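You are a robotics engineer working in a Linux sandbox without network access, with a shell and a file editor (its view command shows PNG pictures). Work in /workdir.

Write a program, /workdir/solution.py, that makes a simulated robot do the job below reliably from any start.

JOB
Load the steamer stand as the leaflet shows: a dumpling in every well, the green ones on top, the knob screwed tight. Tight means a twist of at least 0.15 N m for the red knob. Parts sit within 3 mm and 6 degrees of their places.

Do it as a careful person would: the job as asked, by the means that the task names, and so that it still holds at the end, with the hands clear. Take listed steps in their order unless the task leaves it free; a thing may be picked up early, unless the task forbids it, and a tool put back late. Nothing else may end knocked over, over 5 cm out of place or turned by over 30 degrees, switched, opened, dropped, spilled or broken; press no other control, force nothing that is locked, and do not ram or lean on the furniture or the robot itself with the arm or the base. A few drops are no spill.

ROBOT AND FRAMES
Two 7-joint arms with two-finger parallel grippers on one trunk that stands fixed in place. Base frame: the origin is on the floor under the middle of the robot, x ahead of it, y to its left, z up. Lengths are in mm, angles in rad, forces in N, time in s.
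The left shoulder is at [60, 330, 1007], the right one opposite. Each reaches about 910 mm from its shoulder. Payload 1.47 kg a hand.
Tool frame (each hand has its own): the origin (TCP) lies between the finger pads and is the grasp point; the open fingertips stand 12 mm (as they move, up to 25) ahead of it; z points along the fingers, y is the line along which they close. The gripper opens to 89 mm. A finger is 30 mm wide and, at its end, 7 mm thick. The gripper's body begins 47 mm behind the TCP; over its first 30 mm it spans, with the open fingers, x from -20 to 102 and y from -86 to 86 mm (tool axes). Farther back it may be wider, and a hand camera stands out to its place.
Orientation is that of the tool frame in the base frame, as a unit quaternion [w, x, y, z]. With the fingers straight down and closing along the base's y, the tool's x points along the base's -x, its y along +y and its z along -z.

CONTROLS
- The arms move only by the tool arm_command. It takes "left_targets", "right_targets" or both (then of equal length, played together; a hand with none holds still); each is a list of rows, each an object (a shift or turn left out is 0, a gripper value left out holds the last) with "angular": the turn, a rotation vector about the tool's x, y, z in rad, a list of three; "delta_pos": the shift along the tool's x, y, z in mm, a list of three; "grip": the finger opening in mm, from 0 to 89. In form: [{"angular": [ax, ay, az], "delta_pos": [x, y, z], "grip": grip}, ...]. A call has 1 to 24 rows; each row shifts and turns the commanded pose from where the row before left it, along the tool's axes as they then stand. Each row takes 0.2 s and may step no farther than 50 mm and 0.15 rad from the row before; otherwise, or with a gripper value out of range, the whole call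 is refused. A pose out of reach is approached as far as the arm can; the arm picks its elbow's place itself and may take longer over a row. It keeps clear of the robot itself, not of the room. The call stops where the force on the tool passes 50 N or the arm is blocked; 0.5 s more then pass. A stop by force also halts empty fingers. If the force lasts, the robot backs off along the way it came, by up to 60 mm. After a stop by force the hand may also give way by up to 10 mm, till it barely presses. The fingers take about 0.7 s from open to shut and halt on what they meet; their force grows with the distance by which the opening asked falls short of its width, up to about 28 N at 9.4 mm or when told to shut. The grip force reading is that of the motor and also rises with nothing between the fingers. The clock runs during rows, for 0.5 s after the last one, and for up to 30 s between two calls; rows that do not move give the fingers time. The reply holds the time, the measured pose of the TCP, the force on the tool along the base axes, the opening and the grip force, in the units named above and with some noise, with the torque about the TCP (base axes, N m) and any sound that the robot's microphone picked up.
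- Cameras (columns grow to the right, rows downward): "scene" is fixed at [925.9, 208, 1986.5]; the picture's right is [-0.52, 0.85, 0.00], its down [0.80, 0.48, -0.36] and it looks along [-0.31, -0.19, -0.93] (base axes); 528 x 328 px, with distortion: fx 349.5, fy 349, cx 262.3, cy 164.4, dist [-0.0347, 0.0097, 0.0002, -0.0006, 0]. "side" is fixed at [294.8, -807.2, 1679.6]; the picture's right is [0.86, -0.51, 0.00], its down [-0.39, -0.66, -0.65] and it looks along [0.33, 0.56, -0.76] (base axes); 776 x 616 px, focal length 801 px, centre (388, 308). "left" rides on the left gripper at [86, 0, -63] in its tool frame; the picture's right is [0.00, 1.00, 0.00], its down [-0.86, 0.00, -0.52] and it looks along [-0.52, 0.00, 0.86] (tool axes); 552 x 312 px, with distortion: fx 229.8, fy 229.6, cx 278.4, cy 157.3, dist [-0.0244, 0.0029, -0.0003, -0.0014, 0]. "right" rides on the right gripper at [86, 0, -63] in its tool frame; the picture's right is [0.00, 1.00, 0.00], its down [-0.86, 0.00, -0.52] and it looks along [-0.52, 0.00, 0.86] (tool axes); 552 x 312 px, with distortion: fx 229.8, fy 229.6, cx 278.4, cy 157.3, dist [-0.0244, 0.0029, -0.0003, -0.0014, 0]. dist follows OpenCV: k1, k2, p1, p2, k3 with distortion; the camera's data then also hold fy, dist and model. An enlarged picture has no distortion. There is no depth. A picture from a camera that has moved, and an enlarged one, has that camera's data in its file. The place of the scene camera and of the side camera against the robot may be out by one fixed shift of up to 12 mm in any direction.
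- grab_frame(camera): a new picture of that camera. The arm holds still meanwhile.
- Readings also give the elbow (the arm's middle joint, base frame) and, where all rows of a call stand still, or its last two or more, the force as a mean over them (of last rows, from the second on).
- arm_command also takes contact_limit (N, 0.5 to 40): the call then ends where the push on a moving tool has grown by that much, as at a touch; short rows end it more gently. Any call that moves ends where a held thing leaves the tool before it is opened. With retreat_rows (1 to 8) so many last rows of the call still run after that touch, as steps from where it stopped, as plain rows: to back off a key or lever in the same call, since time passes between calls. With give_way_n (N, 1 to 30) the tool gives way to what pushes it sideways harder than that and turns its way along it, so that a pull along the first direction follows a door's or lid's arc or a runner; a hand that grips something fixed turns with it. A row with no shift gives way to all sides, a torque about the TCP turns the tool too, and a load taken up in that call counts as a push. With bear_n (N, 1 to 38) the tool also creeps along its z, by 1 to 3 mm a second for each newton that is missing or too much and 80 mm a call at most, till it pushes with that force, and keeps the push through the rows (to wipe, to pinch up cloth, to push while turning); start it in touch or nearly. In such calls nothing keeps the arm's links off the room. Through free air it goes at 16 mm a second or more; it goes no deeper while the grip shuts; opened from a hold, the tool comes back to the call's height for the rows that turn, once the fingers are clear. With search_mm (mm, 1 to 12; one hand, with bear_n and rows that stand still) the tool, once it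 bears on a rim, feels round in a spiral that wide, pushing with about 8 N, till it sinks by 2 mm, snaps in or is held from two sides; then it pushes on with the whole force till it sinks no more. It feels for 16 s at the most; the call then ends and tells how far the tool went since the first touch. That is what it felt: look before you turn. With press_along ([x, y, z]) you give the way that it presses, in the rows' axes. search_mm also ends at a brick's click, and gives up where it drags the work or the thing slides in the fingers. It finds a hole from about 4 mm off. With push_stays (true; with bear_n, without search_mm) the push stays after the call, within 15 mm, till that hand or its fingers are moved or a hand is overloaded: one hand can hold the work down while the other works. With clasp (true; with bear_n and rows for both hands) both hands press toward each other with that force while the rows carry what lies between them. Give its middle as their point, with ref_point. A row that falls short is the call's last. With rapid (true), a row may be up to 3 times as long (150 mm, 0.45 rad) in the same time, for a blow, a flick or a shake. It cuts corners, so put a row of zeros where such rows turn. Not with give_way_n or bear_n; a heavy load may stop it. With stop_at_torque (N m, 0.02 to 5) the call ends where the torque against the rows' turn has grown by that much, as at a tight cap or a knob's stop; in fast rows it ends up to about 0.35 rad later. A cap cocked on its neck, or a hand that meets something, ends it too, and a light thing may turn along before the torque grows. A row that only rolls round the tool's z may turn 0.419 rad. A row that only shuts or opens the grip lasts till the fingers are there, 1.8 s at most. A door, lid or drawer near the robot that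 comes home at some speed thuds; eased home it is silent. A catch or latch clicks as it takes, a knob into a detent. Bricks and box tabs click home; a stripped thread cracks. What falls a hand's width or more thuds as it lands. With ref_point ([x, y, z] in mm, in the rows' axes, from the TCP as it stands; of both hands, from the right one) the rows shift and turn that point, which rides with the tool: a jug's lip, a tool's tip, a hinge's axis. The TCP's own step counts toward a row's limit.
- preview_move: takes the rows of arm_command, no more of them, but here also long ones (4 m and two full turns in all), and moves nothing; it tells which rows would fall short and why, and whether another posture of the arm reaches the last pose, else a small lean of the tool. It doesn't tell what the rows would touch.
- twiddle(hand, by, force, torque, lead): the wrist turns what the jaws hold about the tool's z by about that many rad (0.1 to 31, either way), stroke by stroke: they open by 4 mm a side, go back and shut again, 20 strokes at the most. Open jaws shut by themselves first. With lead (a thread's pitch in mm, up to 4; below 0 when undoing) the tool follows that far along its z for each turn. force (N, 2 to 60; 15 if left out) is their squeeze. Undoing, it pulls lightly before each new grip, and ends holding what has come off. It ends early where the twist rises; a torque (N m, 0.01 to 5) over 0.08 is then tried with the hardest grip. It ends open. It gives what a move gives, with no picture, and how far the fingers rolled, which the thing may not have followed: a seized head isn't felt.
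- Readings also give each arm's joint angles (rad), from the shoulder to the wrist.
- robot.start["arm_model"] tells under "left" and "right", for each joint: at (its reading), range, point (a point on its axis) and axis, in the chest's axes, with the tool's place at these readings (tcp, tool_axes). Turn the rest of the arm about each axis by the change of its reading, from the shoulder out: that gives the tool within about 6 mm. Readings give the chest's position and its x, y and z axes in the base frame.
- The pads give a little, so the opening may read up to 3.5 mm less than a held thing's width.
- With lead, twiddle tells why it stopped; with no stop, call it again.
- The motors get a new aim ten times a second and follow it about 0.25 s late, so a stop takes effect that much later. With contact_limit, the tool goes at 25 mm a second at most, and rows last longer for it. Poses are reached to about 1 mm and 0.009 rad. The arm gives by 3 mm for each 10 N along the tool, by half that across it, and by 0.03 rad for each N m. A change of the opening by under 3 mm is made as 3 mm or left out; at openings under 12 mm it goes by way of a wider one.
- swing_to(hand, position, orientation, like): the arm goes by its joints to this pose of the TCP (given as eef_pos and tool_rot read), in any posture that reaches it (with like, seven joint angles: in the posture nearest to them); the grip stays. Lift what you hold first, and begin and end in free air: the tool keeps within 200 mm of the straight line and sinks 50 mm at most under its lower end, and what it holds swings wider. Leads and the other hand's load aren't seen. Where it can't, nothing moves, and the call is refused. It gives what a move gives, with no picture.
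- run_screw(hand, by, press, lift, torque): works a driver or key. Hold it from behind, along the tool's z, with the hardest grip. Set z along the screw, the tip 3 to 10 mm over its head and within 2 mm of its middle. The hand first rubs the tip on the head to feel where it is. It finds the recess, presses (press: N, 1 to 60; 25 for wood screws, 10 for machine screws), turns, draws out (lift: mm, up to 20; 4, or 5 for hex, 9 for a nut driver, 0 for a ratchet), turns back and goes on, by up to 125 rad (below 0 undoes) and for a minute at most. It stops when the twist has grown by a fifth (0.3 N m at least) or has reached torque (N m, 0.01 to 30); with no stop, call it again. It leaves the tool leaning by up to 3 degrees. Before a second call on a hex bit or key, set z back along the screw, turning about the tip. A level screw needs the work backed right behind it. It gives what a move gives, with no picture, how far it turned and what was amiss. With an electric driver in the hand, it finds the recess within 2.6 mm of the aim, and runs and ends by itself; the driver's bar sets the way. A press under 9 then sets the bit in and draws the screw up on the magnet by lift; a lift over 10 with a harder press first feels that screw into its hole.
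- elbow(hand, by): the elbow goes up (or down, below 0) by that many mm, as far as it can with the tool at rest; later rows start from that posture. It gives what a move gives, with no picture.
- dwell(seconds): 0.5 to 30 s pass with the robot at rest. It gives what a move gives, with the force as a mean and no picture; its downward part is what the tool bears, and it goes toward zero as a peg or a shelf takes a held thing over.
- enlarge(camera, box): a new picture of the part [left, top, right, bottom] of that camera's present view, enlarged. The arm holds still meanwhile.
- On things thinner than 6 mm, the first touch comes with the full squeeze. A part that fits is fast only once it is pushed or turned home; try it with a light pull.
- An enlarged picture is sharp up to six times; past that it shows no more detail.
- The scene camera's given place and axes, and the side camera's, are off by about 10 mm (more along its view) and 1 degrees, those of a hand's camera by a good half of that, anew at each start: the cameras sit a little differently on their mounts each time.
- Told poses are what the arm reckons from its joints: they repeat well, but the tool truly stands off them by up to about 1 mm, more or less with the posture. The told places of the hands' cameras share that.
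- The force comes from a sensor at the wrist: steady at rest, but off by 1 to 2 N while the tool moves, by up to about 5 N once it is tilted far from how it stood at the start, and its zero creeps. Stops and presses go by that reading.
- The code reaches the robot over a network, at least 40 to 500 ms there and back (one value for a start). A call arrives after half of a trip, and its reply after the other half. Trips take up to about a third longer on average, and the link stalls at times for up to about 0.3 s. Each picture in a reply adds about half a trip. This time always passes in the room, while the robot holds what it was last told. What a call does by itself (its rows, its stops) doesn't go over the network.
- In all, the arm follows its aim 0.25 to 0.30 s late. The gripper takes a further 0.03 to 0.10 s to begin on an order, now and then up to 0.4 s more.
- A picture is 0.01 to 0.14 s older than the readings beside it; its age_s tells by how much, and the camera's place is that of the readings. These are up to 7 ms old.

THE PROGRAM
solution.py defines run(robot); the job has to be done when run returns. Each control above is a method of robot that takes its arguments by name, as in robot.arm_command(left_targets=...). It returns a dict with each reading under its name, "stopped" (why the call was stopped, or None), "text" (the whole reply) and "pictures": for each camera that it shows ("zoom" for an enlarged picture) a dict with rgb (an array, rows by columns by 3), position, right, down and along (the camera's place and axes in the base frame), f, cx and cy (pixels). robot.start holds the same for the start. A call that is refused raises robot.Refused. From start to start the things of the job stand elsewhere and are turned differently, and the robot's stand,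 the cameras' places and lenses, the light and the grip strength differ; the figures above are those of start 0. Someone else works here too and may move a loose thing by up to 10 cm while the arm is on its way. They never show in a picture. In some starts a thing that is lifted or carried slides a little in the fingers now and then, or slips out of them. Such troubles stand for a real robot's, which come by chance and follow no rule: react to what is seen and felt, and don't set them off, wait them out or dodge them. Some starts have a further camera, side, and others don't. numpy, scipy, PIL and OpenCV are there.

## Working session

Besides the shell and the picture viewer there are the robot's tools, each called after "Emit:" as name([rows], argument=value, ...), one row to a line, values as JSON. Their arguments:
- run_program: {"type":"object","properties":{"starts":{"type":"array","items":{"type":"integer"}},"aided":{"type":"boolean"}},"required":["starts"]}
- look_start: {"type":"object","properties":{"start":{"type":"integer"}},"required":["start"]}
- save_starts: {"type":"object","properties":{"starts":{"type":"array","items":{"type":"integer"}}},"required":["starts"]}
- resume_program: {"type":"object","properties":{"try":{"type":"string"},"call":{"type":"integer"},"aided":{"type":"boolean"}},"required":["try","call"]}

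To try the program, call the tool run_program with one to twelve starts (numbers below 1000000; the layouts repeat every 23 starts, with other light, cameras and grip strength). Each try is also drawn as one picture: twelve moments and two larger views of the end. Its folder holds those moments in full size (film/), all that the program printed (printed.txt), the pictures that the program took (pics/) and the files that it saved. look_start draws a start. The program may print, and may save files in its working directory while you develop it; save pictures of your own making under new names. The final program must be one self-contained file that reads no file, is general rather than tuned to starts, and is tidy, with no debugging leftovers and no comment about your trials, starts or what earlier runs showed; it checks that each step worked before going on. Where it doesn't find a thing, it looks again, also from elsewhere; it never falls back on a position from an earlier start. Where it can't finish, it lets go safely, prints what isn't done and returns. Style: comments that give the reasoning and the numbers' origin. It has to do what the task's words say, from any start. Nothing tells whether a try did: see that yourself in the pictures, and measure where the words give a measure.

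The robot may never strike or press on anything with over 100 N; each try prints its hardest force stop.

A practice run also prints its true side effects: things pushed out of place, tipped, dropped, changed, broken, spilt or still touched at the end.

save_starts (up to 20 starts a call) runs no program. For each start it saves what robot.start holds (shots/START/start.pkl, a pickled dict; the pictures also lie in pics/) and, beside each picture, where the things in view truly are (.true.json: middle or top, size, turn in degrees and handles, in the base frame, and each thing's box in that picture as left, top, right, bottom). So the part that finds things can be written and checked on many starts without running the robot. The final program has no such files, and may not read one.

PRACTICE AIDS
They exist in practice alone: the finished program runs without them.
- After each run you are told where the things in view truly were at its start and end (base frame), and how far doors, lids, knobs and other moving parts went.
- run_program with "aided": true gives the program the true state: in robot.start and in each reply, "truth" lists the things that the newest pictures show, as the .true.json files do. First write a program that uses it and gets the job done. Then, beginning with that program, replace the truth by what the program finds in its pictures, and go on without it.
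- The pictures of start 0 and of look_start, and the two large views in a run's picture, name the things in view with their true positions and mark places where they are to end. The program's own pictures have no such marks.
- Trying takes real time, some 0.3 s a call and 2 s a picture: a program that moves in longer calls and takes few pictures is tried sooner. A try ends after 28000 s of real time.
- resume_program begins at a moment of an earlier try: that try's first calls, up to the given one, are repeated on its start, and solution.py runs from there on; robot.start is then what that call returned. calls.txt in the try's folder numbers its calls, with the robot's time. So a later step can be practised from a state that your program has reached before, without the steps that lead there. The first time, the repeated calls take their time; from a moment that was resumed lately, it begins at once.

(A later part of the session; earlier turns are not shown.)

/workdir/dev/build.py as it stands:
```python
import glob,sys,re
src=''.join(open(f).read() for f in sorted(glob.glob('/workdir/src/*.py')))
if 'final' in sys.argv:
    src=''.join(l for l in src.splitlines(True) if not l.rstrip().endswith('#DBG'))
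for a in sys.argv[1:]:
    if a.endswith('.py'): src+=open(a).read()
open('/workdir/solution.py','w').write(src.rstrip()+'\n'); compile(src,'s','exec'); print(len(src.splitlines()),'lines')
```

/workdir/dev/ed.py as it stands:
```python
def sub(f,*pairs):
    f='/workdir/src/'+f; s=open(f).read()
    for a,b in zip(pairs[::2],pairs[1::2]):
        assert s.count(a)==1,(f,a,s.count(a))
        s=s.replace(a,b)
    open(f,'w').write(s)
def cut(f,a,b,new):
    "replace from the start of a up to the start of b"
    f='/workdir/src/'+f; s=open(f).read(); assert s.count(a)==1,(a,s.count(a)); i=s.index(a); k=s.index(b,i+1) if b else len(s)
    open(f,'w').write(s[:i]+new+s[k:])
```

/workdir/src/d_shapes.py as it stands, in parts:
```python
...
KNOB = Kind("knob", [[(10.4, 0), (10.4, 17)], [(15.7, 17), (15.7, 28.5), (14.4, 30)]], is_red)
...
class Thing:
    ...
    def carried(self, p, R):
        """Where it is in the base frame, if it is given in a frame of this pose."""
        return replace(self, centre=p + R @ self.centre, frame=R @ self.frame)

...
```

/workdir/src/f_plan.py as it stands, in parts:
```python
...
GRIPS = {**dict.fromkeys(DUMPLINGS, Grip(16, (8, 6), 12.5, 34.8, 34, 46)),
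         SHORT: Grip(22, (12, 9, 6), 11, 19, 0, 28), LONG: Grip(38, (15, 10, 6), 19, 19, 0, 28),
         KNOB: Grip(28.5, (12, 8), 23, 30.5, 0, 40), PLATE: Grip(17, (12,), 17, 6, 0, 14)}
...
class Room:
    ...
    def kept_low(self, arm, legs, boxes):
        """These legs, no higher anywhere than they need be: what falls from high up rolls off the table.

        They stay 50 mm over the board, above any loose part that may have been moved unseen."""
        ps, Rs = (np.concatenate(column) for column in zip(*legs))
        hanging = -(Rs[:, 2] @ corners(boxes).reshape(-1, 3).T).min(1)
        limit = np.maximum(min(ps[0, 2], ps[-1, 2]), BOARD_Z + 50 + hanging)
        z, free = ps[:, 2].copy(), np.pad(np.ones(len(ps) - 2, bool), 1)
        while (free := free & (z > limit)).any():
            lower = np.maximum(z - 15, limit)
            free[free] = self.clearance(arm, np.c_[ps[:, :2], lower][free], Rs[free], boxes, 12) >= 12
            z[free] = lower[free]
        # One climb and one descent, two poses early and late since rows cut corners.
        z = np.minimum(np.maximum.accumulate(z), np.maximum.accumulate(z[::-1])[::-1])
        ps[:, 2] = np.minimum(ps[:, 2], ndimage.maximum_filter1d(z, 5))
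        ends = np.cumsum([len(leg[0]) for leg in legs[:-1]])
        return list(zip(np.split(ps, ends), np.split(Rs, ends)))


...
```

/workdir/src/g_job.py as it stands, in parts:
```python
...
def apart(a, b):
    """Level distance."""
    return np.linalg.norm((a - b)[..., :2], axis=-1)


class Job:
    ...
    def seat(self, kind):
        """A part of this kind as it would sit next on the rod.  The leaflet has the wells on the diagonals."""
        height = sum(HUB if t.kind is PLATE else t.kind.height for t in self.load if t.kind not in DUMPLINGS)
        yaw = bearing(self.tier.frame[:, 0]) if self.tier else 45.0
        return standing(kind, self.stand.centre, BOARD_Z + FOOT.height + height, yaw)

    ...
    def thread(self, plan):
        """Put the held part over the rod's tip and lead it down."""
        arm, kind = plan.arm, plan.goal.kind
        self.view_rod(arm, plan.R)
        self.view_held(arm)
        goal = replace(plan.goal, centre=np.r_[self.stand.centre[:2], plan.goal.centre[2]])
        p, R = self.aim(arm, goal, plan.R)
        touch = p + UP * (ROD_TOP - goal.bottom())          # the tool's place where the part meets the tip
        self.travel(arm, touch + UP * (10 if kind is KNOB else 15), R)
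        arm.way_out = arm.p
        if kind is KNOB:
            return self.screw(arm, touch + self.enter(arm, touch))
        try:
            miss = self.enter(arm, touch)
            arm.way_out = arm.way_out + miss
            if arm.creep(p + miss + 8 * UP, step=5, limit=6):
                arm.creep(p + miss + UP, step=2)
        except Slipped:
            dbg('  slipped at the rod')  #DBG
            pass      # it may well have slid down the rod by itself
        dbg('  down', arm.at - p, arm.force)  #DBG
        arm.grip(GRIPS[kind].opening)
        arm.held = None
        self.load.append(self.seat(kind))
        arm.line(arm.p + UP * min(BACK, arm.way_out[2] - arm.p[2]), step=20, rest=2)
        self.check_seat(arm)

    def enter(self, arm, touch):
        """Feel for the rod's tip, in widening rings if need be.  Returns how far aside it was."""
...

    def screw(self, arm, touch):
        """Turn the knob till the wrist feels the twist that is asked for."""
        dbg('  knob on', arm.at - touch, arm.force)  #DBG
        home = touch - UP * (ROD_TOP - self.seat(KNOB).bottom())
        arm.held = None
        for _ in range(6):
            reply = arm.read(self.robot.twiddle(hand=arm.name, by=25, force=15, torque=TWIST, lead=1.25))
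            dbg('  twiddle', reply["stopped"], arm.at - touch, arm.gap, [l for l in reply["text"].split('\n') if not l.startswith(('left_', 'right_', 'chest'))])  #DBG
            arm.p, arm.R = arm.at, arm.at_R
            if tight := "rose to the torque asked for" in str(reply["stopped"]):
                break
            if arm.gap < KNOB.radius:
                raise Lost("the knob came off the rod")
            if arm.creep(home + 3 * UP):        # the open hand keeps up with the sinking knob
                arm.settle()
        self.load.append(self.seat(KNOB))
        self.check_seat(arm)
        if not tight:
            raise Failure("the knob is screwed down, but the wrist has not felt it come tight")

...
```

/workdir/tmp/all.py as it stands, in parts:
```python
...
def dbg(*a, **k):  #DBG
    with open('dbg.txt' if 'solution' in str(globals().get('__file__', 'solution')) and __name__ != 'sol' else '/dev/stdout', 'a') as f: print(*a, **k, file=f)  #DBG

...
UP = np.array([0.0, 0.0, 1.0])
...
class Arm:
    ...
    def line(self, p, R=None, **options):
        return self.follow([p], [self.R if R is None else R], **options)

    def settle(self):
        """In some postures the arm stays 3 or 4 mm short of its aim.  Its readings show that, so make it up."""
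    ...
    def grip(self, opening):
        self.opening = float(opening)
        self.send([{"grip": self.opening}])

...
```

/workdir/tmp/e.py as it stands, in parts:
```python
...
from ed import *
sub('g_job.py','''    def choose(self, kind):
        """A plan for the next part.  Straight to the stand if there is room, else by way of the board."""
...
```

```bash
cd /workdir && grep -h "^  held" runs/033_*/dbg.txt | awk '/ 6\.[0-9] | 5\.[0-9] /' | grep -E "[ -]7[0-9]\.|[ -]6[5-9]\." | cut -c1-120 | head -30; python3 - <<'E'
import sys; sys.path.insert(0,'dev')
from ed import *
sub('f_plan.py','''        z, free = ps[:, 2].copy(), np.pad(np.ones(len(ps) - 2, bool), 1)
''','''        need = 12 + arm.held.kind.radius / 4        # the part may have slid or drooped
        z, free = ps[:, 2].copy(), np.pad(np.ones(len(ps) - 2, bool), 1)
''','''Rs[free], boxes, 12) >= 12''','''Rs[free], boxes, need) >= need''')
sub('g_job.py','''            return self.screw(arm, touch + self.enter(arm, touch))
''','''            self.enter(arm, touch)
            return self.screw(arm, plan.R)
''')
cut('g_job.py','    def screw(self, arm, touch):','        for _ in range(6):\n            reply','''    def screw(self, arm, R):
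        """Turn the knob till the wrist feels the twist that is asked for."""
        knob = arm.held.carried(arm.at, arm.at_R)
        centred = knob.centre - R[:, 2] * arm.held.centre[2]
        home = centred + UP * (self.seat(KNOB).centre - knob.centre)
        touch = home + 13 * UP; dbg('  knob on', arm.at - touch, arm.force)  #DBG
        arm.held = None
        # If it has slid in the fingers, they take it anew: the wrist has to turn about the rod.
        if apart(centred, arm.at) > -1.5 or np.linalg.norm(R[:, 2] - arm.R[:, 2]) > 0.03:
            arm.grip(GRIPS[KNOB].opening)
            arm.line(centred, R, step=5, rest=1)
            arm.settle()
''')
E
python3 dev/build.py; sed -n '/def screw/,/def attempt/p' src/g_job.py
```

```text
  held [ -0.59 -68.55  29.88] moved [-0.09  2.73  7.62] turn [-6.31 -0.05 -0.12] 24 6.1 <[-0.03 -0.12 -0.57] 7 -90.0>
  held [ -0.23 -68.7   30.2 ] moved [ 0.37 -0.15  0.33] turn [-0.31 -0.01 -0.01] 24 6.1 <[-0.53  0.33 -0.35] 0 -90.0>
  held [-0.09 69.18 28.71] moved [-0.15 -2.81  6.56] turn [ 6.17 -0.12  0.02] 24 6.1 <[-0.19  0.34 -0.09] 7 -90.0>
  held [-0.25 69.08 29.36] moved [-0.16 -0.1   0.65] turn [0.26 0.09 0.01] 24 6.1 <[-0.26  0.12 -0.79] 1 -90.0>
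  held [-0.31 69.41 29.81] moved [-0.   -1.66  6.92] turn [ 6.13 -0.42  0.01] 24 6.1 <[-0.42 -0.66 -0.77] 6 179.0>
  held [-0.18 69.15 30.31] moved [ 0.12 -0.26  0.5 ] turn [0.24 0.02 0.  ] 24 6.1 <[ 0.27 -0.25 -0.35] 0 179.0>
  held [ -0.04 -68.63  30.01] moved [-0.64  3.56  7.93] turn [-7.09  0.05 -0.04] 22 6.0 <[-0.59 -0.27  0.59] 7 -90.0>
  held [  0.37 -68.57  30.53] moved [0.41 0.06 0.52] turn [-0.2   0.03 -0.01] 24 6.0 <[-0.16  0.05  0.92] 0 -90.0>
  held [ 0.41 69.03 28.35] moved [ 0.66 -2.03  5.87] turn [ 5.31  0.02 -0.03] 24 6.0 <[0.1  0.39 0.94] 7 -88.0>
  held [ 0.28 68.97 28.6 ] moved [-0.13 -0.06  0.25] turn [ 0.24 -0.02 -0.  ] 24 6.0 <[0.14 0.37 0.97] 0 -90.0>
  held [ 0.57 68.85 29.15] moved [ 0.43 -2.62  6.54] turn [ 6.26 -0.55 -0.02] 24 6.0 <[-0.18  0.4   1.06] 7 1.0>
  held [ 0.55 68.88 29.58] moved [-0.02  0.03  0.43] turn [ 0.18 -0.04 -0.  ] 24 6.0 <[-0.49  0.51  0.49] 0 0.0>
  held [ 0.1  69.07 29.2 ] moved [ 0.02 -2.4   6.67] turn [ 5.8   0.02 -0.05] 24 6.1 <[-0.07 -0.47  0.8 ] 6 -90.0>
  held [ 0.44 68.58 29.02] moved [ 0.35 -0.49 -0.18] turn [0.23 0.03 0.  ] 24 6.1 <[-0.41  0.1   0.82] 0 -90.0>
  held [-0.27 69.07 28.92] moved [-0.04 -2.26  6.92] turn [ 6.05 -0.07  0.05] 24 6.1 <[0.12 0.09 0.14] 6 -90.0>
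  held [ 0.04 69.05 29.06] moved [ 0.31 -0.02  0.13] turn [ 0.21 -0.02  0.  ] 24 6.1 <[-0.33  0.32 -0.25] 1 -90.0>
  held [-0.2  69.39 28.61] moved [-0.36 -2.82  6.9 ] turn [5.89 0.03 0.06] 24 6.1 <[ 0.24 -0.68  0.58] 6 179.0>
  held [-0.02 69.1  28.46] moved [ 0.18 -0.29 -0.16] turn [0.18 0.06 0.01] 24 6.1 <[ 0.01 -0.3   0.01] 1 179.0>
  held [ 0.18 69.44 29.38] moved [ 0.41 -1.87  6.86] turn [5.64 0.15 0.01] 24 6.0 <[0.64 1.16 0.22] 6 -90.0>
  held [ 0.01 69.52 29.55] moved [-0.17  0.08  0.17] turn [0.07 0.02 0.  ] 24 6.0 <[0.82 0.47 0.29] 0 -90.0>
  held [ 0.14 69.21 32.28] moved [ 0.02 -2.11 10.18] turn [ 6.54 -0.12  0.04] 23 5.6 <[-0.19 -0.64 -0.42] 7 -90.0>
  held [ 0.57 69.2  32.18] moved [ 0.43 -0.   -0.1 ] turn [0.19 0.1  0.01] 24 5.6 <[ 0.13 -0.2   0.18] 0 -90.0>
  held [ 0.19 69.25 29.09] moved [ 0.61 -2.33  6.66] turn [ 5.94 -0.    0.04] 24 6.0 <[-0.65 -0.21 -0.35] 6 -179.0>
  held [-0.   69.18 29.26] moved [-0.19 -0.07  0.16] turn [-0.21 -0.01 -0.  ] 24 6.0 <[-0.25 -0.44  0.2 ] 1 180.0>
  held [ 0.08 69.07 29.1 ] moved [-0.26 -2.63  7.23] turn [6.34 0.09 0.06] 23 6.0 <[-0.67  1.21  0.2 ] 7 -90.0>
  held [-0.31 69.04 29.73] moved [-0.4  -0.03  0.63] turn [0.18 0.06 0.01] 24 6.0 <[-0.72  0.53 -0.32] 0 -90.0>
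  held [-0.55 68.5  30.43] moved [-1.03 -2.28  8.02] turn [6.72 0.02 0.03] 22 6.0 <[-0.13  0.84  0.48] 7 -91.0>
  held [-0.11 68.98 30.59] moved [0.44 0.48 0.16] turn [0.19 0.07 0.01] 24 6.0 <[-0.46  0.52 -0.35] 0 -91.0>
  held [  0.19 -69.16  28.91] moved [-0.12  2.84  6.57] turn [-6.02  0.08  0.03] 24 6.0 <[ 0.16 -0.12  0.19] 6 -90.0>
  held [  0.01 -68.8   29.34] moved [-0.18  0.36  0.43] turn [-0.29  0.05 -0.  ] 24 6.0 <[-0.14 -0.28  0.93] 0 -90.0>
2031 lines
    def screw(self, arm, R):
        """Turn the knob till the wrist feels the twist that is asked for."""
        knob = arm.held.carried(arm.at, arm.at_R)
        centred = knob.centre - R[:, 2] * arm.held.centre[2]
        home = centred + UP * (self.seat(KNOB).centre - knob.centre)
        touch = home + 13 * UP; dbg('  knob on', arm.at - touch, arm.force)  #DBG
        arm.held = None
        # If it has slid in the fingers, they take it anew: the wrist has to turn about the rod.
        if apart(centred, arm.at) > -1.5 or np.linalg.norm(R[:, 2] - arm.R[:, 2]) > 0.03:
            arm.grip(GRIPS[KNOB].opening)
            arm.line(centred, R, step=5, rest=1)
            arm.settle()
        for _ in range(6):
            reply = arm.read(self.robot.twiddle(hand=arm.name, by=25, force=15, torque=TWIST, lead=1.25))
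            dbg('  twiddle', reply["stopped"], arm.at - touch, arm.gap, [l for l in reply["text"].split('\n') if not l.startswith(('left_', 'right_', 'chest'))])  #DBG
            arm.p, arm.R = arm.at, arm.at_R
            if tight := "rose to the torque asked for" in str(reply["stopped"]):
                break
            if arm.gap < KNOB.radius:
                raise Lost("the knob came off the rod")
            if arm.creep(home + 3 * UP):        # the open hand keeps up with the sinking knob
                arm.settle()
        self.load.append(self.seat(KNOB))
        self.check_seat(arm)
        if not tight:
            raise Failure("the knob is screwed down, but the wrist has not felt it come tight")

    def attempt(self, kind):
```

Emit:
run_program(starts=[3,4,10,21,0,2,7,6,9,11], aided=true)

```text
start 3: the program ran to its end; ended at 1518 s after 777 calls; force stops 0; side effects: none; picture: runs/034_start3/film.png
truly, at the start (base frame, mm): steamer stand middle [678.0, 90.0, 853.0], turned -90.0 degrees; short spacer middle [774.0, 29.0, 780.0], turned 26.0 degrees; steamer plate middle [678.0, 611.0, 777.0], turned 150.0 degrees; wheat dumpling middle [560.0, -95.0, 783.0], turned 153.0 degrees; wheat dumpling middle [659.0, -241.0, 783.0], turned 71.0 degrees; wheat dumpling middle [562.0, -164.0, 783.0], turned 81.0 degrees; wheat dumpling middle [726.0, -168.0, 783.0], turned 137.0 degrees; long spacer middle [564.0, -20.0, 788.0], turned -56.0 degrees; steamer plate middle [616.0, 402.0, 777.0], turned -70.0 degrees; wheat dumpling middle [657.0, -308.0, 783.0], turned 71.0 degrees; wheat dumpling middle [669.0, -391.0, 779.0], turned 118.0 degrees; wheat dumpling middle [744.0, -253.0, 783.0], turned 18.0 degrees;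 wheat dumpling middle [659.0, -96.0, 783.0], turned -101.0 degrees; long spacer middle [555.0, 173.0, 788.0], turned -23.0 degrees; steamer plate middle [700.0, 254.0, 777.0], turned -50.0 degrees; spinach dumpling middle [586.0, -270.0, 783.0], turned -105.0 degrees
truly, at the end (base frame, mm): steamer stand middle [678.0, 89.0, 853.0], turned -92.0 degrees; short spacer middle [677.0, 90.0, 914.0], turned -7.0 degrees; steamer plate middle [677.0, 89.0, 903.0], turned 89.0 degrees; wheat dumpling middle [649.0, 120.0, 821.0], turned 175.0 degrees; wheat dumpling middle [647.0, 60.0, 867.0], turned 124.0 degrees; wheat dumpling middle [709.0, 117.0, 867.0], turned 114.0 degrees; wheat dumpling middle [708.0, 57.0, 867.0], turned 157.0 degrees; long spacer middle [678.0, 89.0, 876.0], turned -41.0 degrees; steamer plate middle [677.0, 89.0, 857.0], turned -92.0 degrees; wheat dumpling middle [710.0, 119.0, 821.0], turned 13.0 degrees; wheat dumpling middle [648.0, 119.0, 867.0], turned 172.0 degrees; wheat dumpling middle [647.0, 60.0, 821.0], turned 42.0 degrees; wheat dumpling middle [708.0, 57.0, 821.0], turned 8.0 degrees; long spacer middle [678.0, 90.0, 830.0], turned -40.0 degrees; steamer plate middle [678.0, 89.0, 811.0], turned -92.0 degrees; spinach dumpling middle [708.0, 118.0, 913.0], turned -97.0 degrees
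The stand is loaded and its knob is tight.
real 1765

start 4: the program ran to its end; ended at 1524 s after 759 calls; force stops 0; side effects: none; picture: runs/034_start4/film.png
truly, at the start (base frame, mm): steamer stand middle [678.0, 40.0, 853.0], turned -90.0 degrees; short spacer middle [570.0, 128.0, 780.0], turned 157.0 degrees; steamer plate middle [673.0, 587.0, 777.0], turned 150.0 degrees; wheat dumpling middle [573.0, -135.0, 783.0], turned -103.0 degrees; wheat dumpling middle [659.0, -291.0, 783.0], turned 71.0 degrees; wheat dumpling middle [550.0, -58.0, 783.0], turned -153.0 degrees; wheat dumpling middle [695.0, -479.0, 774.0], turned 16.0 degrees; long spacer middle [551.0, 25.0, 788.0], turned -97.0 degrees; steamer plate middle [616.0, 352.0, 777.0], turned -70.0 degrees; wheat dumpling middle [608.0, -79.0, 783.0], turned 87.0 degrees; wheat dumpling middle [727.0, -216.0, 783.0], turned 164.0 degrees; wheat dumpling middle [598.0, -439.0, 779.0], turned 148.0 degrees; wheat dumpling middle [668.0, -138.0, 783.0], turned 164.0 degrees; long spacer middle [607.0, -204.0, 788.0], turned -145.0 degrees; steamer plate middle [700.0, 204.0, 777.0], turned -50.0 degrees; spinach dumpling middle [731.0, -151.0, 783.0], turned 42.0 degrees
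truly, at the end (base frame, mm): steamer stand middle [679.0, 38.0, 853.0], turned -90.0 degrees; short spacer middle [680.0, 38.0, 914.0], turned 153.0 degrees; steamer plate middle [679.0, 39.0, 903.0], turned 175.0 degrees; wheat dumpling middle [649.0, 69.0, 821.0], turned -98.0 degrees; wheat dumpling middle [712.0, 67.0, 867.0], turned 104.0 degrees; wheat dumpling middle [711.0, 68.0, 821.0], turned -135.0 degrees; wheat dumpling middle [652.0, 71.0, 867.0], turned -94.0 degrees; long spacer middle [679.0, 38.0, 830.0], turned -112.0 degrees; steamer plate middle [679.0, 38.0, 857.0], turned -94.0 degrees; wheat dumpling middle [711.0, 8.0, 821.0], turned 59.0 degrees; wheat dumpling middle [708.0, 5.0, 867.0], turned -177.0 degrees; wheat dumpling middle [646.0, 11.0, 867.0], turned -157.0 degrees; wheat dumpling middle [649.0, 8.0, 821.0], turned 169.0 degrees; long spacer middle [679.0, 39.0, 876.0], turned -143.0 degrees; steamer plate middle [680.0, 38.0, 811.0], turned -90.0 degrees; spinach dumpling middle [706.0, 7.0, 913.0], turned 22.0 degrees
Step 14: a pose was out of reach.
Step 14: a pose was out of reach.
The stand is loaded and its knob is tight.
real 1788

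start 10: the program ran to its end; ended at 1740 s after 1116 calls; force stops 0; side effects: none; picture: runs/034_start10/film.png
truly, at the start (base frame, mm): steamer stand middle [678.0, 40.0, 853.0], turned -90.0 degrees; short spacer middle [558.0, 176.0, 780.0], turned 156.0 degrees; steamer plate middle [743.0, 565.0, 777.0], turned 47.0 degrees; wheat dumpling middle [730.0, -151.0, 783.0], turned 73.0 degrees; wheat dumpling middle [659.0, -291.0, 783.0], turned 71.0 degrees; wheat dumpling middle [587.0, -151.0, 783.0], turned 104.0 degrees; wheat dumpling middle [764.0, -258.0, 783.0], turned 31.0 degrees; long spacer middle [546.0, 20.0, 788.0], turned -152.0 degrees; steamer plate middle [616.0, 352.0, 777.0], turned -70.0 degrees; wheat dumpling middle [635.0, -369.0, 783.0], turned -139.0 degrees; wheat dumpling middle [648.0, -110.0, 783.0], turned -83.0 degrees; wheat dumpling middle [753.0, -331.0, 783.0], turned -23.0 degrees; wheat dumpling middle [562.0, -86.0, 783.0], turned -156.0 degrees; long spacer middle [571.0, -214.0, 788.0], turned 47.0 degrees; steamer plate middle [700.0, 204.0, 777.0], turned -50.0 degrees; spinach dumpling middle [556.0, -312.0, 783.0], turned 77.0 degrees
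truly, at the end (base frame, mm): steamer stand middle [678.0, 40.0, 853.0], turned -90.0 degrees; short spacer middle [678.0, 41.0, 792.0], turned 141.0 degrees; steamer plate middle [678.0, 39.0, 905.0], turned 6.0 degrees; wheat dumpling middle [646.0, 12.0, 821.0], turned 90.0 degrees; wheat dumpling middle [711.0, 70.0, 868.0], turned 74.0 degrees; wheat dumpling middle [649.0, 72.0, 821.0], turned 122.0 degrees; wheat dumpling middle [706.0, 8.0, 867.0], turned 63.0 degrees; long spacer middle [678.0, 41.0, 830.0], turned 154.0 degrees; steamer plate middle [678.0, 41.0, 857.0], turned -93.0 degrees; wheat dumpling middle [645.0, 12.0, 867.0], turned -101.0 degrees; wheat dumpling middle [706.0, 8.0, 821.0], turned -85.0 degrees; wheat dumpling middle [650.0, 74.0, 867.0], turned 9.0 degrees; wheat dumpling middle [710.0, 70.0, 822.0], turned -141.0 degrees; long spacer middle [678.0, 41.0, 876.0], turned 49.0 degrees; steamer plate middle [677.0, 41.0, 811.0], turned -93.0 degrees; spinach dumpling middle [667.0, -15.0, 913.0], turned 39.0 degrees
Step 14: the plate does not go over the rod.
Step 15: a part slipped out of the fingers.
Step 15: the green dumpling may not sit in the middle of its well.
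Step 15: the green dumpling may not sit in the middle of its well.
Step 15: something is in the way of the green dumpling.
Step 15: the green dumpling may not sit in the middle of its well.
Step 15: a green dumpling is not where it was.
Step 15: a part slipped out of the fingers.
Not finished: the green dumpling could not be put on.
Still to go on: green dumpling, green dumpling, green dumpling, green dumpling, short spacer, knob.
real 1936

start 21: the program ran to its end; ended at 2250 s after 1330 calls; force stops 0; side effects: none; picture: runs/034_start21/film.png
truly, at the start (base frame, mm): steamer stand middle [678.0, 40.0, 853.0], turned -90.0 degrees; short spacer middle [555.0, 59.0, 780.0], turned -133.0 degrees; steamer plate middle [643.0, 582.0, 777.0], turned 166.0 degrees; wheat dumpling middle [577.0, -211.0, 783.0], turned -140.0 degrees; wheat dumpling middle [659.0, -291.0, 783.0], turned 71.0 degrees; wheat dumpling middle [557.0, 141.0, 783.0], turned 149.0 degrees; wheat dumpling middle [792.0, -164.0, 779.0], turned -71.0 degrees; long spacer middle [663.0, -50.0, 788.0], turned 26.0 degrees; steamer plate middle [616.0, 352.0, 777.0], turned -70.0 degrees; wheat dumpling middle [721.0, -66.0, 783.0], turned 50.0 degrees; wheat dumpling middle [555.0, -55.0, 783.0], turned -121.0 degrees; wheat dumpling middle [571.0, -479.0, 774.0], turned 102.0 degrees; wheat dumpling middle [725.0, -178.0, 783.0], turned 178.0 degrees; long spacer middle [596.0, -108.0, 788.0], turned -119.0 degrees; steamer plate middle [700.0, 204.0, 777.0], turned -50.0 degrees; spinach dumpling middle [549.0, -284.0, 783.0], turned -64.0 degrees
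truly, at the end (base frame, mm): steamer stand middle [679.0, 41.0, 853.0], turned -90.0 degrees; short spacer middle [678.0, 41.0, 792.0], turned -109.0 degrees; steamer plate middle [679.0, 42.0, 903.0], turned 180.0 degrees; wheat dumpling middle [648.0, 70.0, 822.0], turned -134.0 degrees; wheat dumpling middle [710.0, 72.0, 867.0], turned 148.0 degrees; wheat dumpling middle [649.0, 11.0, 821.0], turned 138.0 degrees; wheat dumpling middle [649.0, 10.0, 867.0], turned -56.0 degrees; long spacer middle [678.0, 41.0, 830.0], turned 9.0 degrees; steamer plate middle [679.0, 41.0, 857.0], turned -90.0 degrees; wheat dumpling middle [710.0, 10.0, 821.0], turned 71.0 degrees; wheat dumpling middle [710.0, 71.0, 821.0], turned -107.0 degrees; wheat dumpling middle [649.0, 70.0, 868.0], turned -154.0 degrees; wheat dumpling middle [710.0, 11.0, 867.0], turned -157.0 degrees; long spacer middle [679.0, 41.0, 876.0], turned -112.0 degrees; steamer plate middle [678.0, 41.0, 811.0], turned -90.0 degrees; spinach dumpling middle [709.0, 11.0, 913.0], turned -44.0 degrees
Step 14: a part slipped out of the fingers.
Step 18: a part slipped out of the fingers.
Step 18: a part slipped out of the fingers.
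Step 18: no green dumpling is to be seen.
Step 18: no green dumpling is to be seen.
Step 18: no green dumpling is to be seen.
Step 18: no green dumpling is to be seen.
Step 18: no green dumpling is to be seen.
Not finished: the green dumpling could not be put on.
Still to go on: green dumpling, short spacer, knob.
real 2386

start 0: the program ran to its end; ended at 1135 s after 681 calls; force stops 0; side effects: none; picture: runs/034_start0/film.png
truly, at the start (base frame, mm): steamer stand middle [578.0, 40.0, 853.0], turned -90.0 degrees; short spacer middle [521.0, -64.0, 780.0], turned 129.0 degrees; steamer plate middle [631.0, 582.0, 777.0], turned -67.0 degrees; wheat dumpling middle [630.0, -151.0, 783.0], turned 73.0 degrees; wheat dumpling middle [559.0, -291.0, 783.0], turned 71.0 degrees; wheat dumpling middle [487.0, -151.0, 783.0], turned 104.0 degrees; wheat dumpling middle [655.0, -218.0, 783.0], turned 77.0 degrees; long spacer middle [444.0, -7.0, 788.0], turned 24.0 degrees; steamer plate middle [516.0, 352.0, 777.0], turned -70.0 degrees; wheat dumpling middle [557.0, -358.0, 783.0], turned 71.0 degrees; wheat dumpling middle [622.0, -377.0, 783.0], turned 96.0 degrees; wheat dumpling middle [663.0, -315.0, 783.0], turned -125.0 degrees; wheat dumpling middle [559.0, -146.0, 783.0], turned -101.0 degrees; long spacer middle [603.0, -70.0, 788.0], turned -90.0 degrees; steamer plate middle [600.0, 204.0, 777.0], turned -50.0 degrees; spinach dumpling middle [693.0, -405.0, 779.0], turned 142.0 degrees
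truly, at the end (base frame, mm): steamer stand middle [578.0, 37.0, 853.0], turned -91.0 degrees; short spacer middle [578.0, 37.0, 792.0], turned 140.0 degrees; steamer plate middle [578.0, 37.0, 903.0], turned -91.0 degrees; wheat dumpling middle [609.0, 67.0, 821.0], turned -12.0 degrees; wheat dumpling middle [609.0, 6.0, 867.0], turned 90.0 degrees; wheat dumpling middle [547.0, 6.0, 821.0], turned 113.0 degrees; wheat dumpling middle [549.0, 67.0, 821.0], turned 102.0 degrees; long spacer middle [579.0, 37.0, 876.0], turned 37.0 degrees; steamer plate middle [579.0, 37.0, 857.0], turned -91.0 degrees; wheat dumpling middle [548.0, 7.0, 867.0], turned 105.0 degrees; wheat dumpling middle [549.0, 68.0, 867.0], turned 145.0 degrees; wheat dumpling middle [610.0, 66.0, 867.0], turned -106.0 degrees; wheat dumpling middle [608.0, 6.0, 821.0], turned -82.0 degrees; long spacer middle [579.0, 37.0, 830.0], turned 111.0 degrees; steamer plate middle [578.0, 36.0, 811.0], turned -90.0 degrees; spinach dumpling middle [548.0, 8.0, 913.0], turned -111.0 degrees
The stand is loaded and its knob is tight.
real 1452

start 2: the program ran to its end; ended at 1606 s after 898 calls; force stops 0; side effects: none; picture: runs/034_start2/film.png
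truly, at the start (base frame, mm): steamer stand middle [578.0, -10.0, 853.0], turned -90.0 degrees; short spacer middle [703.0, -204.0, 769.0], turned 83.0 degrees; steamer plate middle [581.0, 487.0, 777.0], turned 87.0 degrees; wheat dumpling middle [630.0, -201.0, 783.0], turned 73.0 degrees; wheat dumpling middle [559.0, -341.0, 783.0], turned 71.0 degrees; wheat dumpling middle [556.0, -136.0, 783.0], turned -108.0 degrees; wheat dumpling middle [626.0, -268.0, 783.0], turned 137.0 degrees; long spacer middle [680.0, -239.0, 788.0], turned 70.0 degrees; steamer plate middle [516.0, 302.0, 777.0], turned -70.0 degrees; wheat dumpling middle [561.0, -420.0, 783.0], turned 123.0 degrees; wheat dumpling middle [490.0, -270.0, 783.0], turned -154.0 degrees; wheat dumpling middle [481.0, -345.0, 783.0], turned 101.0 degrees; wheat dumpling middle [559.0, -196.0, 783.0], turned -101.0 degrees; long spacer middle [467.0, -18.0, 788.0], turned 90.0 degrees; steamer plate middle [600.0, 154.0, 777.0], turned -50.0 degrees; spinach dumpling middle [465.0, -106.0, 783.0], turned 131.0 degrees
truly, at the end (base frame, mm): steamer stand middle [577.0, -10.0, 853.0], turned -98.0 degrees; short spacer middle [578.0, -10.0, 914.0], turned 104.0 degrees; steamer plate middle [578.0, -10.0, 903.0], turned -7.0 degrees; wheat dumpling middle [603.0, -45.0, 821.0], turned 76.0 degrees; wheat dumpling middle [551.0, 24.0, 867.0], turned 121.0 degrees; wheat dumpling middle [543.0, -36.0, 867.0], turned 118.0 degrees; wheat dumpling middle [552.0, 24.0, 821.0], turned 169.0 degrees; long spacer middle [578.0, -9.0, 876.0], turned 105.0 degrees; steamer plate middle [578.0, -9.0, 857.0], turned -97.0 degrees; wheat dumpling middle [604.0, -43.0, 867.0], turned 155.0 degrees; wheat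 dumpling middle [543.0, -36.0, 821.0], turned -157.0 degrees; wheat dumpling middle [612.0, 17.0, 867.0], turned 128.0 degrees; wheat dumpling middle [612.0, 16.0, 821.0], turned 165.0 degrees; long spacer middle [577.0, -10.0, 830.0], turned 83.0 degrees; steamer plate middle [577.0, -10.0, 811.0], turned -98.0 degrees; spinach dumpling middle [552.0, 24.0, 913.0], turned 149.0 degrees
Step 3: a part slipped out of the fingers.
The stand is loaded and its knob is tight.
real 1861

start 7: the program ran to its end; ended at 1423 s after 767 calls; force stops 0; side effects: none; picture: runs/034_start7/film.png
truly, at the start (base frame, mm): steamer stand middle [628.0, 40.0, 853.0], turned -90.0 degrees; short spacer middle [510.0, 220.0, 780.0], turned -95.0 degrees; steamer plate middle [708.0, 573.0, 777.0], turned 161.0 degrees; wheat dumpling middle [702.0, -117.0, 783.0], turned 171.0 degrees; wheat dumpling middle [662.0, -415.0, 783.0], turned 5.0 degrees; wheat dumpling middle [529.0, -116.0, 783.0], turned -82.0 degrees; wheat dumpling middle [613.0, -296.0, 783.0], turned -89.0 degrees; long spacer middle [722.0, 15.0, 788.0], turned 102.0 degrees; steamer plate middle [566.0, 352.0, 777.0], turned -70.0 degrees; wheat dumpling middle [728.0, -412.0, 783.0], turned -79.0 degrees; wheat dumpling middle [529.0, -198.0, 783.0], turned 97.0 degrees; wheat dumpling middle [700.0, -250.0, 783.0], turned -14.0 degrees; wheat dumpling middle [689.0, -352.0, 783.0], turned 65.0 degrees; long spacer middle [496.0, -69.0, 788.0], turned 117.0 degrees; steamer plate middle [650.0, 204.0, 777.0], turned -50.0 degrees; spinach dumpling middle [608.0, -414.0, 783.0], turned -1.0 degrees
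truly, at the end (base frame, mm): steamer stand middle [627.0, 42.0, 853.0], turned -93.0 degrees; short spacer middle [626.0, 41.0, 914.0], turned -101.0 degrees; steamer plate middle [627.0, 42.0, 903.0], turned 87.0 degrees; wheat dumpling middle [655.0, 10.0, 821.0], turned -167.0 degrees; wheat dumpling middle [595.0, 12.0, 867.0], turned 36.0 degrees; wheat dumpling middle [659.0, 70.0, 821.0], turned -66.0 degrees; wheat dumpling middle [656.0, 10.0, 867.0], turned -65.0 degrees; long spacer middle [627.0, 42.0, 830.0], turned 60.0 degrees; steamer plate middle [627.0, 41.0, 857.0], turned -93.0 degrees; wheat dumpling middle [599.0, 74.0, 867.0], turned -42.0 degrees; wheat dumpling middle [594.0, 14.0, 821.0], turned 149.0 degrees; wheat dumpling middle [598.0, 74.0, 821.0], turned 23.0 degrees; wheat dumpling middle [661.0, 70.0, 867.0], turned 102.0 degrees; long spacer middle [628.0, 42.0, 876.0], turned 140.0 degrees; steamer plate middle [626.0, 42.0, 811.0], turned -93.0 degrees; spinach dumpling middle [598.0, 73.0, 913.0], turned 36.0 degrees
Step 17: a green dumpling is not where it was.
The stand is loaded and its knob is tight.
real 1736

start 6: the program ran to its end; ended at 1977 s after 964 calls; force stops 0; side effects: none; picture: runs/034_start6/film.png
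truly, at the start (base frame, mm): steamer stand middle [628.0, 40.0, 853.0], turned -90.0 degrees; short spacer middle [497.0, 27.0, 780.0], turned 163.0 degrees; steamer plate middle [599.0, 562.0, 777.0], turned 26.0 degrees; wheat dumpling middle [680.0, -151.0, 783.0], turned 73.0 degrees; wheat dumpling middle [588.0, -285.0, 783.0], turned -86.0 degrees; wheat dumpling middle [614.0, -132.0, 783.0], turned 167.0 degrees; wheat dumpling middle [522.0, -55.0, 783.0], turned 119.0 degrees; long spacer middle [578.0, -78.0, 788.0], turned 113.0 degrees; steamer plate middle [566.0, 352.0, 777.0], turned -70.0 degrees; wheat dumpling middle [729.0, -382.0, 783.0], turned -3.0 degrees; wheat dumpling middle [527.0, -201.0, 783.0], turned 119.0 degrees; wheat dumpling middle [658.0, -226.0, 783.0], turned 72.0 degrees; wheat dumpling middle [724.0, -222.0, 783.0], turned 55.0 degrees; long spacer middle [543.0, -136.0, 788.0], turned 43.0 degrees; steamer plate middle [650.0, 204.0, 777.0], turned -50.0 degrees; spinach dumpling middle [502.0, -285.0, 783.0], turned -15.0 degrees
truly, at the end (base frame, mm): steamer stand middle [628.0, 38.0, 853.0], turned -93.0 degrees; short spacer middle [629.0, 38.0, 792.0], turned 160.0 degrees; steamer plate middle [629.0, 39.0, 903.0], turned -2.0 degrees; wheat dumpling middle [600.0, 69.0, 821.0], turned 60.0 degrees; wheat dumpling middle [597.0, 10.0, 867.0], turned -4.0 degrees; wheat dumpling middle [657.0, 6.0, 821.0], turned 174.0 degrees; wheat dumpling middle [597.0, 9.0, 821.0], turned 121.0 degrees; long spacer middle [629.0, 38.0, 830.0], turned 109.0 degrees; steamer plate middle [629.0, 39.0, 857.0], turned -92.0 degrees; wheat dumpling middle [600.0, 71.0, 867.0], turned 48.0 degrees; wheat dumpling middle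 [661.0, 67.0, 821.0], turned 46.0 degrees; wheat dumpling middle [657.0, 8.0, 867.0], turned 99.0 degrees; wheat dumpling middle [662.0, 68.0, 867.0], turned 57.0 degrees; long spacer middle [628.0, 39.0, 876.0], turned 49.0 degrees; steamer plate middle [628.0, 38.0, 811.0], turned -93.0 degrees; spinach dumpling middle [599.0, 70.0, 913.0], turned -164.0 degrees
Step 9: a part slipped out of the fingers.
Step 15: a part slipped out of the fingers.
Step 18: the green dumpling may not sit in the middle of its well.
The stand is loaded and its knob is tight.
real 2252

start 9: the program ran to its end; ended at 1170 s after 637 calls; force stops 0; side effects: none; picture: runs/034_start9/film.png
truly, at the start (base frame, mm): steamer stand middle [578.0, -10.0, 853.0], turned -90.0 degrees; short spacer middle [558.0, -147.0, 780.0], turned 127.0 degrees; steamer plate middle [530.0, 497.0, 777.0], turned 12.0 degrees; wheat dumpling middle [630.0, -201.0, 783.0], turned 73.0 degrees; wheat dumpling middle [591.0, -353.0, 783.0], turned 58.0 degrees; wheat dumpling middle [466.0, -210.0, 783.0], turned -169.0 degrees; wheat dumpling middle [675.0, -266.0, 783.0], turned -49.0 degrees; long spacer middle [480.0, -385.0, 788.0], turned 111.0 degrees; steamer plate middle [516.0, 302.0, 777.0], turned -70.0 degrees; wheat dumpling middle [634.0, -530.0, 774.0], turned -151.0 degrees; wheat dumpling middle [490.0, -270.0, 783.0], turned -154.0 degrees; wheat dumpling middle [459.0, -442.0, 783.0], turned 77.0 degrees; wheat dumpling middle [559.0, -196.0, 783.0], turned -101.0 degrees; long spacer middle [460.0, 3.0, 788.0], turned 32.0 degrees; steamer plate middle [600.0, 154.0, 777.0], turned -50.0 degrees; spinach dumpling middle [461.0, -139.0, 783.0],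 turned 76.0 degrees
truly, at the end (base frame, mm): steamer stand middle [578.0, -10.0, 853.0], turned -90.0 degrees; short spacer middle [558.0, -147.0, 780.0], turned 127.0 degrees; steamer plate middle [530.0, 497.0, 777.0], turned 12.0 degrees; wheat dumpling middle [635.0, -210.0, 783.0], turned 78.0 degrees; wheat dumpling middle [591.0, -353.0, 783.0], turned 58.0 degrees; wheat dumpling middle [466.0, -210.0, 783.0], turned -169.0 degrees; wheat dumpling middle [675.0, -266.0, 783.0], turned -49.0 degrees; long spacer middle [480.0, -385.0, 788.0], turned 111.0 degrees; steamer plate middle [516.0, 302.0, 777.0], turned -70.0 degrees; wheat dumpling middle [634.0, -530.0, 774.0], turned -151.0 degrees; wheat dumpling middle [488.0, -271.0, 783.0], turned -154.0 degrees; wheat dumpling middle [459.0, -442.0, 783.0], turned 77.0 degrees; wheat dumpling middle [539.0, -241.0, 786.0], turned -154.0 degrees; long spacer middle [460.0, 3.0, 788.0], turned 32.0 degrees; steamer plate middle [578.0, -10.0, 811.0], turned 91.0 degrees; spinach dumpling middle [461.0, -139.0, 783.0], turned 76.0 degrees
Step 3: a part slipped out of the fingers.
Step 3: a wheat dumpling is not where it was.
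Step 3: a wheat dumpling is not where it was.
Step 3: a wheat dumpling is not where it was.
Step 3: a wheat dumpling is not where it was.
Step 3: a wheat dumpling is not where it was.
Step 3: a wheat dumpling is not where it was.
Not finished: the wheat dumpling could not be put on.
Still to go on: wheat dumpling, wheat dumpling, wheat dumpling, wheat dumpling, long spacer, plate, wheat dumpling, wheat dumpling, wheat dumpling, wheat dumpling, long spacer, plate, green dumpling, green dumpling, green dumpling, green dumpling, short spacer, knob.
real 997

start 11: the program ran to its end; ended at 1621 s after 834 calls; force stops 0; side effects: none; picture: runs/034_start11/film.png
truly, at the start (base frame, mm): steamer stand middle [628.0, -10.0, 853.0], turned -90.0 degrees; short spacer middle [547.0, -129.0, 780.0], turned 6.0 degrees; steamer plate middle [603.0, 514.0, 777.0], turned 151.0 degrees; wheat dumpling middle [680.0, -201.0, 783.0], turned 73.0 degrees; wheat dumpling middle [609.0, -341.0, 783.0], turned 71.0 degrees; wheat dumpling middle [537.0, -201.0, 783.0], turned 104.0 degrees; wheat dumpling middle [676.0, -268.0, 783.0], turned 137.0 degrees; long spacer middle [498.0, -135.0, 788.0], turned 162.0 degrees; steamer plate middle [566.0, 302.0, 777.0], turned -70.0 degrees; wheat dumpling middle [512.0, -443.0, 783.0], turned 116.0 degrees; wheat dumpling middle [540.0, -270.0, 783.0], turned -154.0 degrees; wheat dumpling middle [614.0, -178.0, 783.0], turned -142.0 degrees; wheat dumpling middle [516.0, -24.0, 783.0], turned 31.0 degrees; long spacer middle [725.0, -72.0, 788.0], turned 142.0 degrees; steamer plate middle [650.0, 154.0, 777.0], turned -50.0 degrees; spinach dumpling middle [536.0, -336.0, 783.0], turned -81.0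 degrees
truly, at the end (base frame, mm): steamer stand middle [628.0, -10.0, 853.0], turned -91.0 degrees; short spacer middle [629.0, -10.0, 792.0], turned 24.0 degrees; steamer plate middle [628.0, -11.0, 903.0], turned 90.0 degrees; wheat dumpling middle [599.0, 20.0, 821.0], turned 93.0 degrees; wheat dumpling middle [598.0, 21.0, 867.0], turned 106.0 degrees; wheat dumpling middle [598.0, -41.0, 821.0], turned 115.0 degrees; wheat dumpling middle [661.0, 19.0, 867.0], turned 167.0 degrees; long spacer middle [629.0, -10.0, 830.0], turned 172.0 degrees; steamer plate middle [629.0, -11.0, 857.0], turned -91.0 degrees; wheat dumpling middle [599.0, -41.0, 867.0], turned 156.0 degrees; wheat dumpling middle [659.0, -42.0, 867.0], turned -149.0 degrees; wheat dumpling middle [659.0, -41.0, 821.0], turned -132.0 degrees; wheat dumpling middle [660.0, 20.0, 821.0], turned 52.0 degrees; long spacer middle [628.0, -11.0, 876.0], turned 154.0 degrees; steamer plate middle [629.0, -11.0, 811.0], turned -90.0 degrees; spinach dumpling middle [658.0, 19.0, 913.0], turned -71.0 degrees
Step 1: a part slipped out of the fingers.
The stand is loaded and its knob is tight.
real 1908
```

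```bash
cd /workdir; echo == 9; grep -v settle runs/034_start9/dbg.txt | sed -n '18,50p' | cut -c1-210; echo == 21; awk '/^18 /{f=1} f' runs/034_start21/dbg.txt | grep -v '^   settle' | head -34 | cut -c1-210; echo == 4; grep -B6 -A2 "^!!!" runs/034_start4/dbg.txt | cut -c1-330
```

```text
== 9
  held [ 0.24 69.08 31.14] moved [ 0.53 -3.05  9.51] turn [7.84 0.14 0.01] 23 6.1 <[-0.8  -0.95 -0.62] 8 90.0>
  held [-0.3  68.61 31.33] moved [-0.55 -0.47  0.19] turn [0.18 0.1  0.01] 24 6.1 <[-1.22 -0.71  0.14] 0 90.0>
  enter [0. 0.] True [  0.41   0.42 -11.  ] [-0.1 -0.3 -1.7]
  down [-0.19  0.42  0.9 ] [ 0.1 -0.1 -1.6]
  seated [-0.97  0.76 -0.21] 18 tilt 0.1 yaw 44.9 <[-0.86 -0.83  0.29] 0 90.0>
3 wheat dumpling left [ 560. -197.  784.] tilt 0 pitch -10 [-5.   0.  24.4] ('final', np.float64(821.5), 0) mark -1.5 clock 266.2 plan 4.8
  hover [-1.13 -0.22  0.  ] 0.77 <[-0.19 -0.88  0.5 ] 0 -101.0>
  grip 35.1 4.7 err [ 0.4  -0.63  0.2 ]
   !! left stopped in row 13 (left hand): the held thing left the tool; the commanded pose is now the measured one [] [601.2  -2.5 997.7] [-0.4 -0.2 -1. ]
  held [-2.46 -0.02 21.38] moved [ 2.51 -0.02  1.34] turn [0.52 0.17 0.09] 0.21 33.6 <[ 22.48   7.08 123.3 ] 0 -90.0>
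!!! Step 3: a part slipped out of the fingers.
survey [577.52 -10.15 775.  ] 20 [('wheat', [0.96, 0.91, 0.91, 0.91, 0.88, 0.86, 0.91, 0.8, 0.64, 0.23, 0.19]), ('green', [0.95, 0.87, 0.79, 0.8]), ('short', [0.94]), ('long ', [0.95, 0.91]), ('knob', [0.98]), 
     lead 0.0 0 0 0.0
     lead 0.0 0 0 0.0
     lead 0.0 0 0 0.0
     lead 0.0 0 0 0.0
  inspect wheat dumpling [550.14 -41.43 821.5 ] tilt 0 0 match 0.0 0.02 
!!! Step 3: a wheat dumpling is not where it was.
survey [577.72 -10.19 775.  ] 20 [('wheat', [0.96, 0.91, 0.91, 0.91, 0.88, 0.91, 0.8, 0.86, 0.4, 0.19, -0.07]), ('green', [0.95, 0.92, 0.79, 0.8]), ('short', [0.94]), ('long ', [0.95, 0.91]), ('knob', [0.98]), 
     lead 0.0 108 176 0.0
     lead 0.0 108 176 0.0
     lead 0.0 108 176 0.0
     lead 0.0 108 176 0.0
  inspect wheat dumpling [542.94  22.89 824.52] tilt 108 176 match 0.0 0.18 
!!! Step 3: a wheat dumpling is not where it was.
survey [577.81 -10.08 775.  ] 20 [('wheat', [0.96, 0.91, 0.91, 0.88, 0.91, 0.86, 0.8, 0.91, 0.55, 0.52, 0.19, -0.07]), ('green', [0.92, 0.95, 0.79, 0.8]), ('short', [0.94]), ('long ', [0.95, 0.91]), ('knob', [0
     lead 0.0 0 0 0.0
     lead 0.0 0 0 0.0
     lead 0.0 0 0 0.0
     lead 0.0 0 0 0.0
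  inspect wheat dumpling [550.72 -42.84 821.5 ] tilt 0 0 match 0.0 0.02 
!!! Step 3: a wheat dumpling is not where it was.
survey [577.68  -9.99 775.  ] 20 [('wheat', [0.96, 0.91, 0.91, 0.91, 0.88, 0.91, 0.86, 0.8, 0.52, 0.19, -0.36]), ('green', [0.95, 0.85, 0.79, 0.8]), ('short', [0.94]), ('long ', [0.95, 0.91]), ('knob', [0.98]),
== 21
18 green dumpling right [ 742. -394.  784.] tilt 0 pitch 0 [ 0.   0.  24.4] ('final', np.float64(915.5), 10) mark -3.3 clock 1507.2 plan 13.6
  hover [0.43 0.92 0.  ] 0.77 
  grip 34.8 4.3 err [-0.35  0.08  0.3 ]
   !! right stopped in row 6 (right hand): the held thing left the tool; the commanded pose is now the measured one [] [ 701.9 -239.6  873.2] [-0.4 -0.5  0.1]
  held [-6.84  0.02 14.56] moved [-7.05  0.02 -5.65] turn [-0.68 -1.03  0.  ] 0.13 33.5 
!!! Step 18: a part slipped out of the fingers.
survey [680.17  41.94 775.  ] 20 [('wheat', [0.23]), ('green', [0.84]), ('short', [0.91]), ('long ', []), ('knob', [1.0]), ('plate', [])]
     lead 0.0 158 128 0.75
     lead 0.22 156 120 0.75
  inspect green dumpling [ 845.34 -239.51  773.54] tilt 156 120 match 0.75 0.96 
18 green dumpling right [ 845. -240.  774.] tilt 156 pitch -120 [ 0.   0.  20.4] ('aside', array([585., -70., 789.]), 71) mark -10.3 clock 1647.3 plan 18.2
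  hover [-0.49  1.12  0.  ] 0.74 
  grip 35.2 2.2 err [-0.69  1.05 -0.2 ]
   !! right stopped in row 6 (right hand): the held thing left the tool; the commanded pose is now the measured one [] [ 804.9 -208.   843.2] [-0.3  0.3  0.4]
  held [ 6.49 -0.06 25.93] moved [ 5.87 -0.06  3.99] turn [ 0.27 -0.45 -0.46] 0.27 34.1 
!!! Step 18: a part slipped out of the fingers.
survey [679.94  41.74 775.  ] 26 [('wheat', [0.45, 0.43]), ('green', []), ('short', [0.91, 0.39, 0.32]), ('long ', []), ('knob', [1.0]), ('plate', [])]
!!! Step 18: no green dumpling is to be seen.
survey [679.95  41.63 775.  ] 26 [('wheat', [0.56, 0.43]), ('green', []), ('short', [0.91]), ('long ', []), ('knob', [1.0]), ('plate', [])]
!!! Step 18: no green dumpling is to be seen.
survey [679.99  41.94 775.  ] 26 [('wheat', [0.56]), ('green', []), ('short', [0.91]), ('long ', []), ('knob', [1.0]), ('plate', [])]
!!! Step 18: no green dumpling is to be seen.
survey [680.09  41.65 775.  ] 26 [('wheat', [0.45]), ('green', []), ('short', [0.91]), ('long ', []), ('knob', [1.0]), ('plate', [])]
!!! Step 18: no green dumpling is to be seen.
survey [680.14  41.72 775.  ] 26 [('wheat', [0.58, 0.2]), ('green', []), ('short', [0.91, 0.38]), ('long ', []), ('knob', [1.0]), ('plate', [])]
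!!! Step 18: no green dumpling is to be seen.
== 4
   settle [-5.79  0.74  3.32] [-0.19  0.24 -0.18] 
  grip 6.4 27.8 err [-0.19  0.24  0.32]
  rim [-0.27  2.57  0.1 ] 0.8 <[0.07 1.59 0.1 ] 0 -94.0>
  rod [-0.08 -0.38 -0.  ] 0.62 [677.99  41.2  932.  ]
  held [ 0.01 69.01 28.77] moved [ 0.53 -3.21  7.13] turn [6.19 0.72 0.04] 24 6.0 <[-0.87  0.58  0.23] 7 176.0>
   !! left None ['left hand out of reach, approached as far as the arm can: row 1 (row 1: joint 4 at its end (1 is at the shoulder); short by 11.0 mm and 0.017 rad)'] [ 641.2   24.7 1021.4] [ 0.3  0.  -2.3]
!!! Step 14: a pose was out of reach.
  rim [0.03 1.52 0.09] 0.82 <[0.23 1.73 0.09] 0 -94.0>
  rod [-0.13 -0.29 -0.  ] 0.61 [678.1   41.43 932.  ]
  held [ 0.32 69.18 28.94] moved [0.31 0.17 0.17] turn [0.13 0.03 0.  ] 24 6.0 <[-0.8   0.74  0.27] 6 176.0>
   !! left None ['left hand out of reach, approached as far as the arm can: row 1 (row 1: joint 4 at its end (1 is at the shoulder); short by 16.0 mm and 0.035 rad)'] [ 639.7   25.  1026.7] [ 0.2 -0.4 -2. ]
!!! Step 14: a pose was out of reach.
  rim [-0.09  1.2   0.08] 0.75 <[0.21 1.65 0.08] 0 -94.0>
  rod [-0.17 -0.12 -0.  ] 0.61 [678.05  41.53 932.  ]
```

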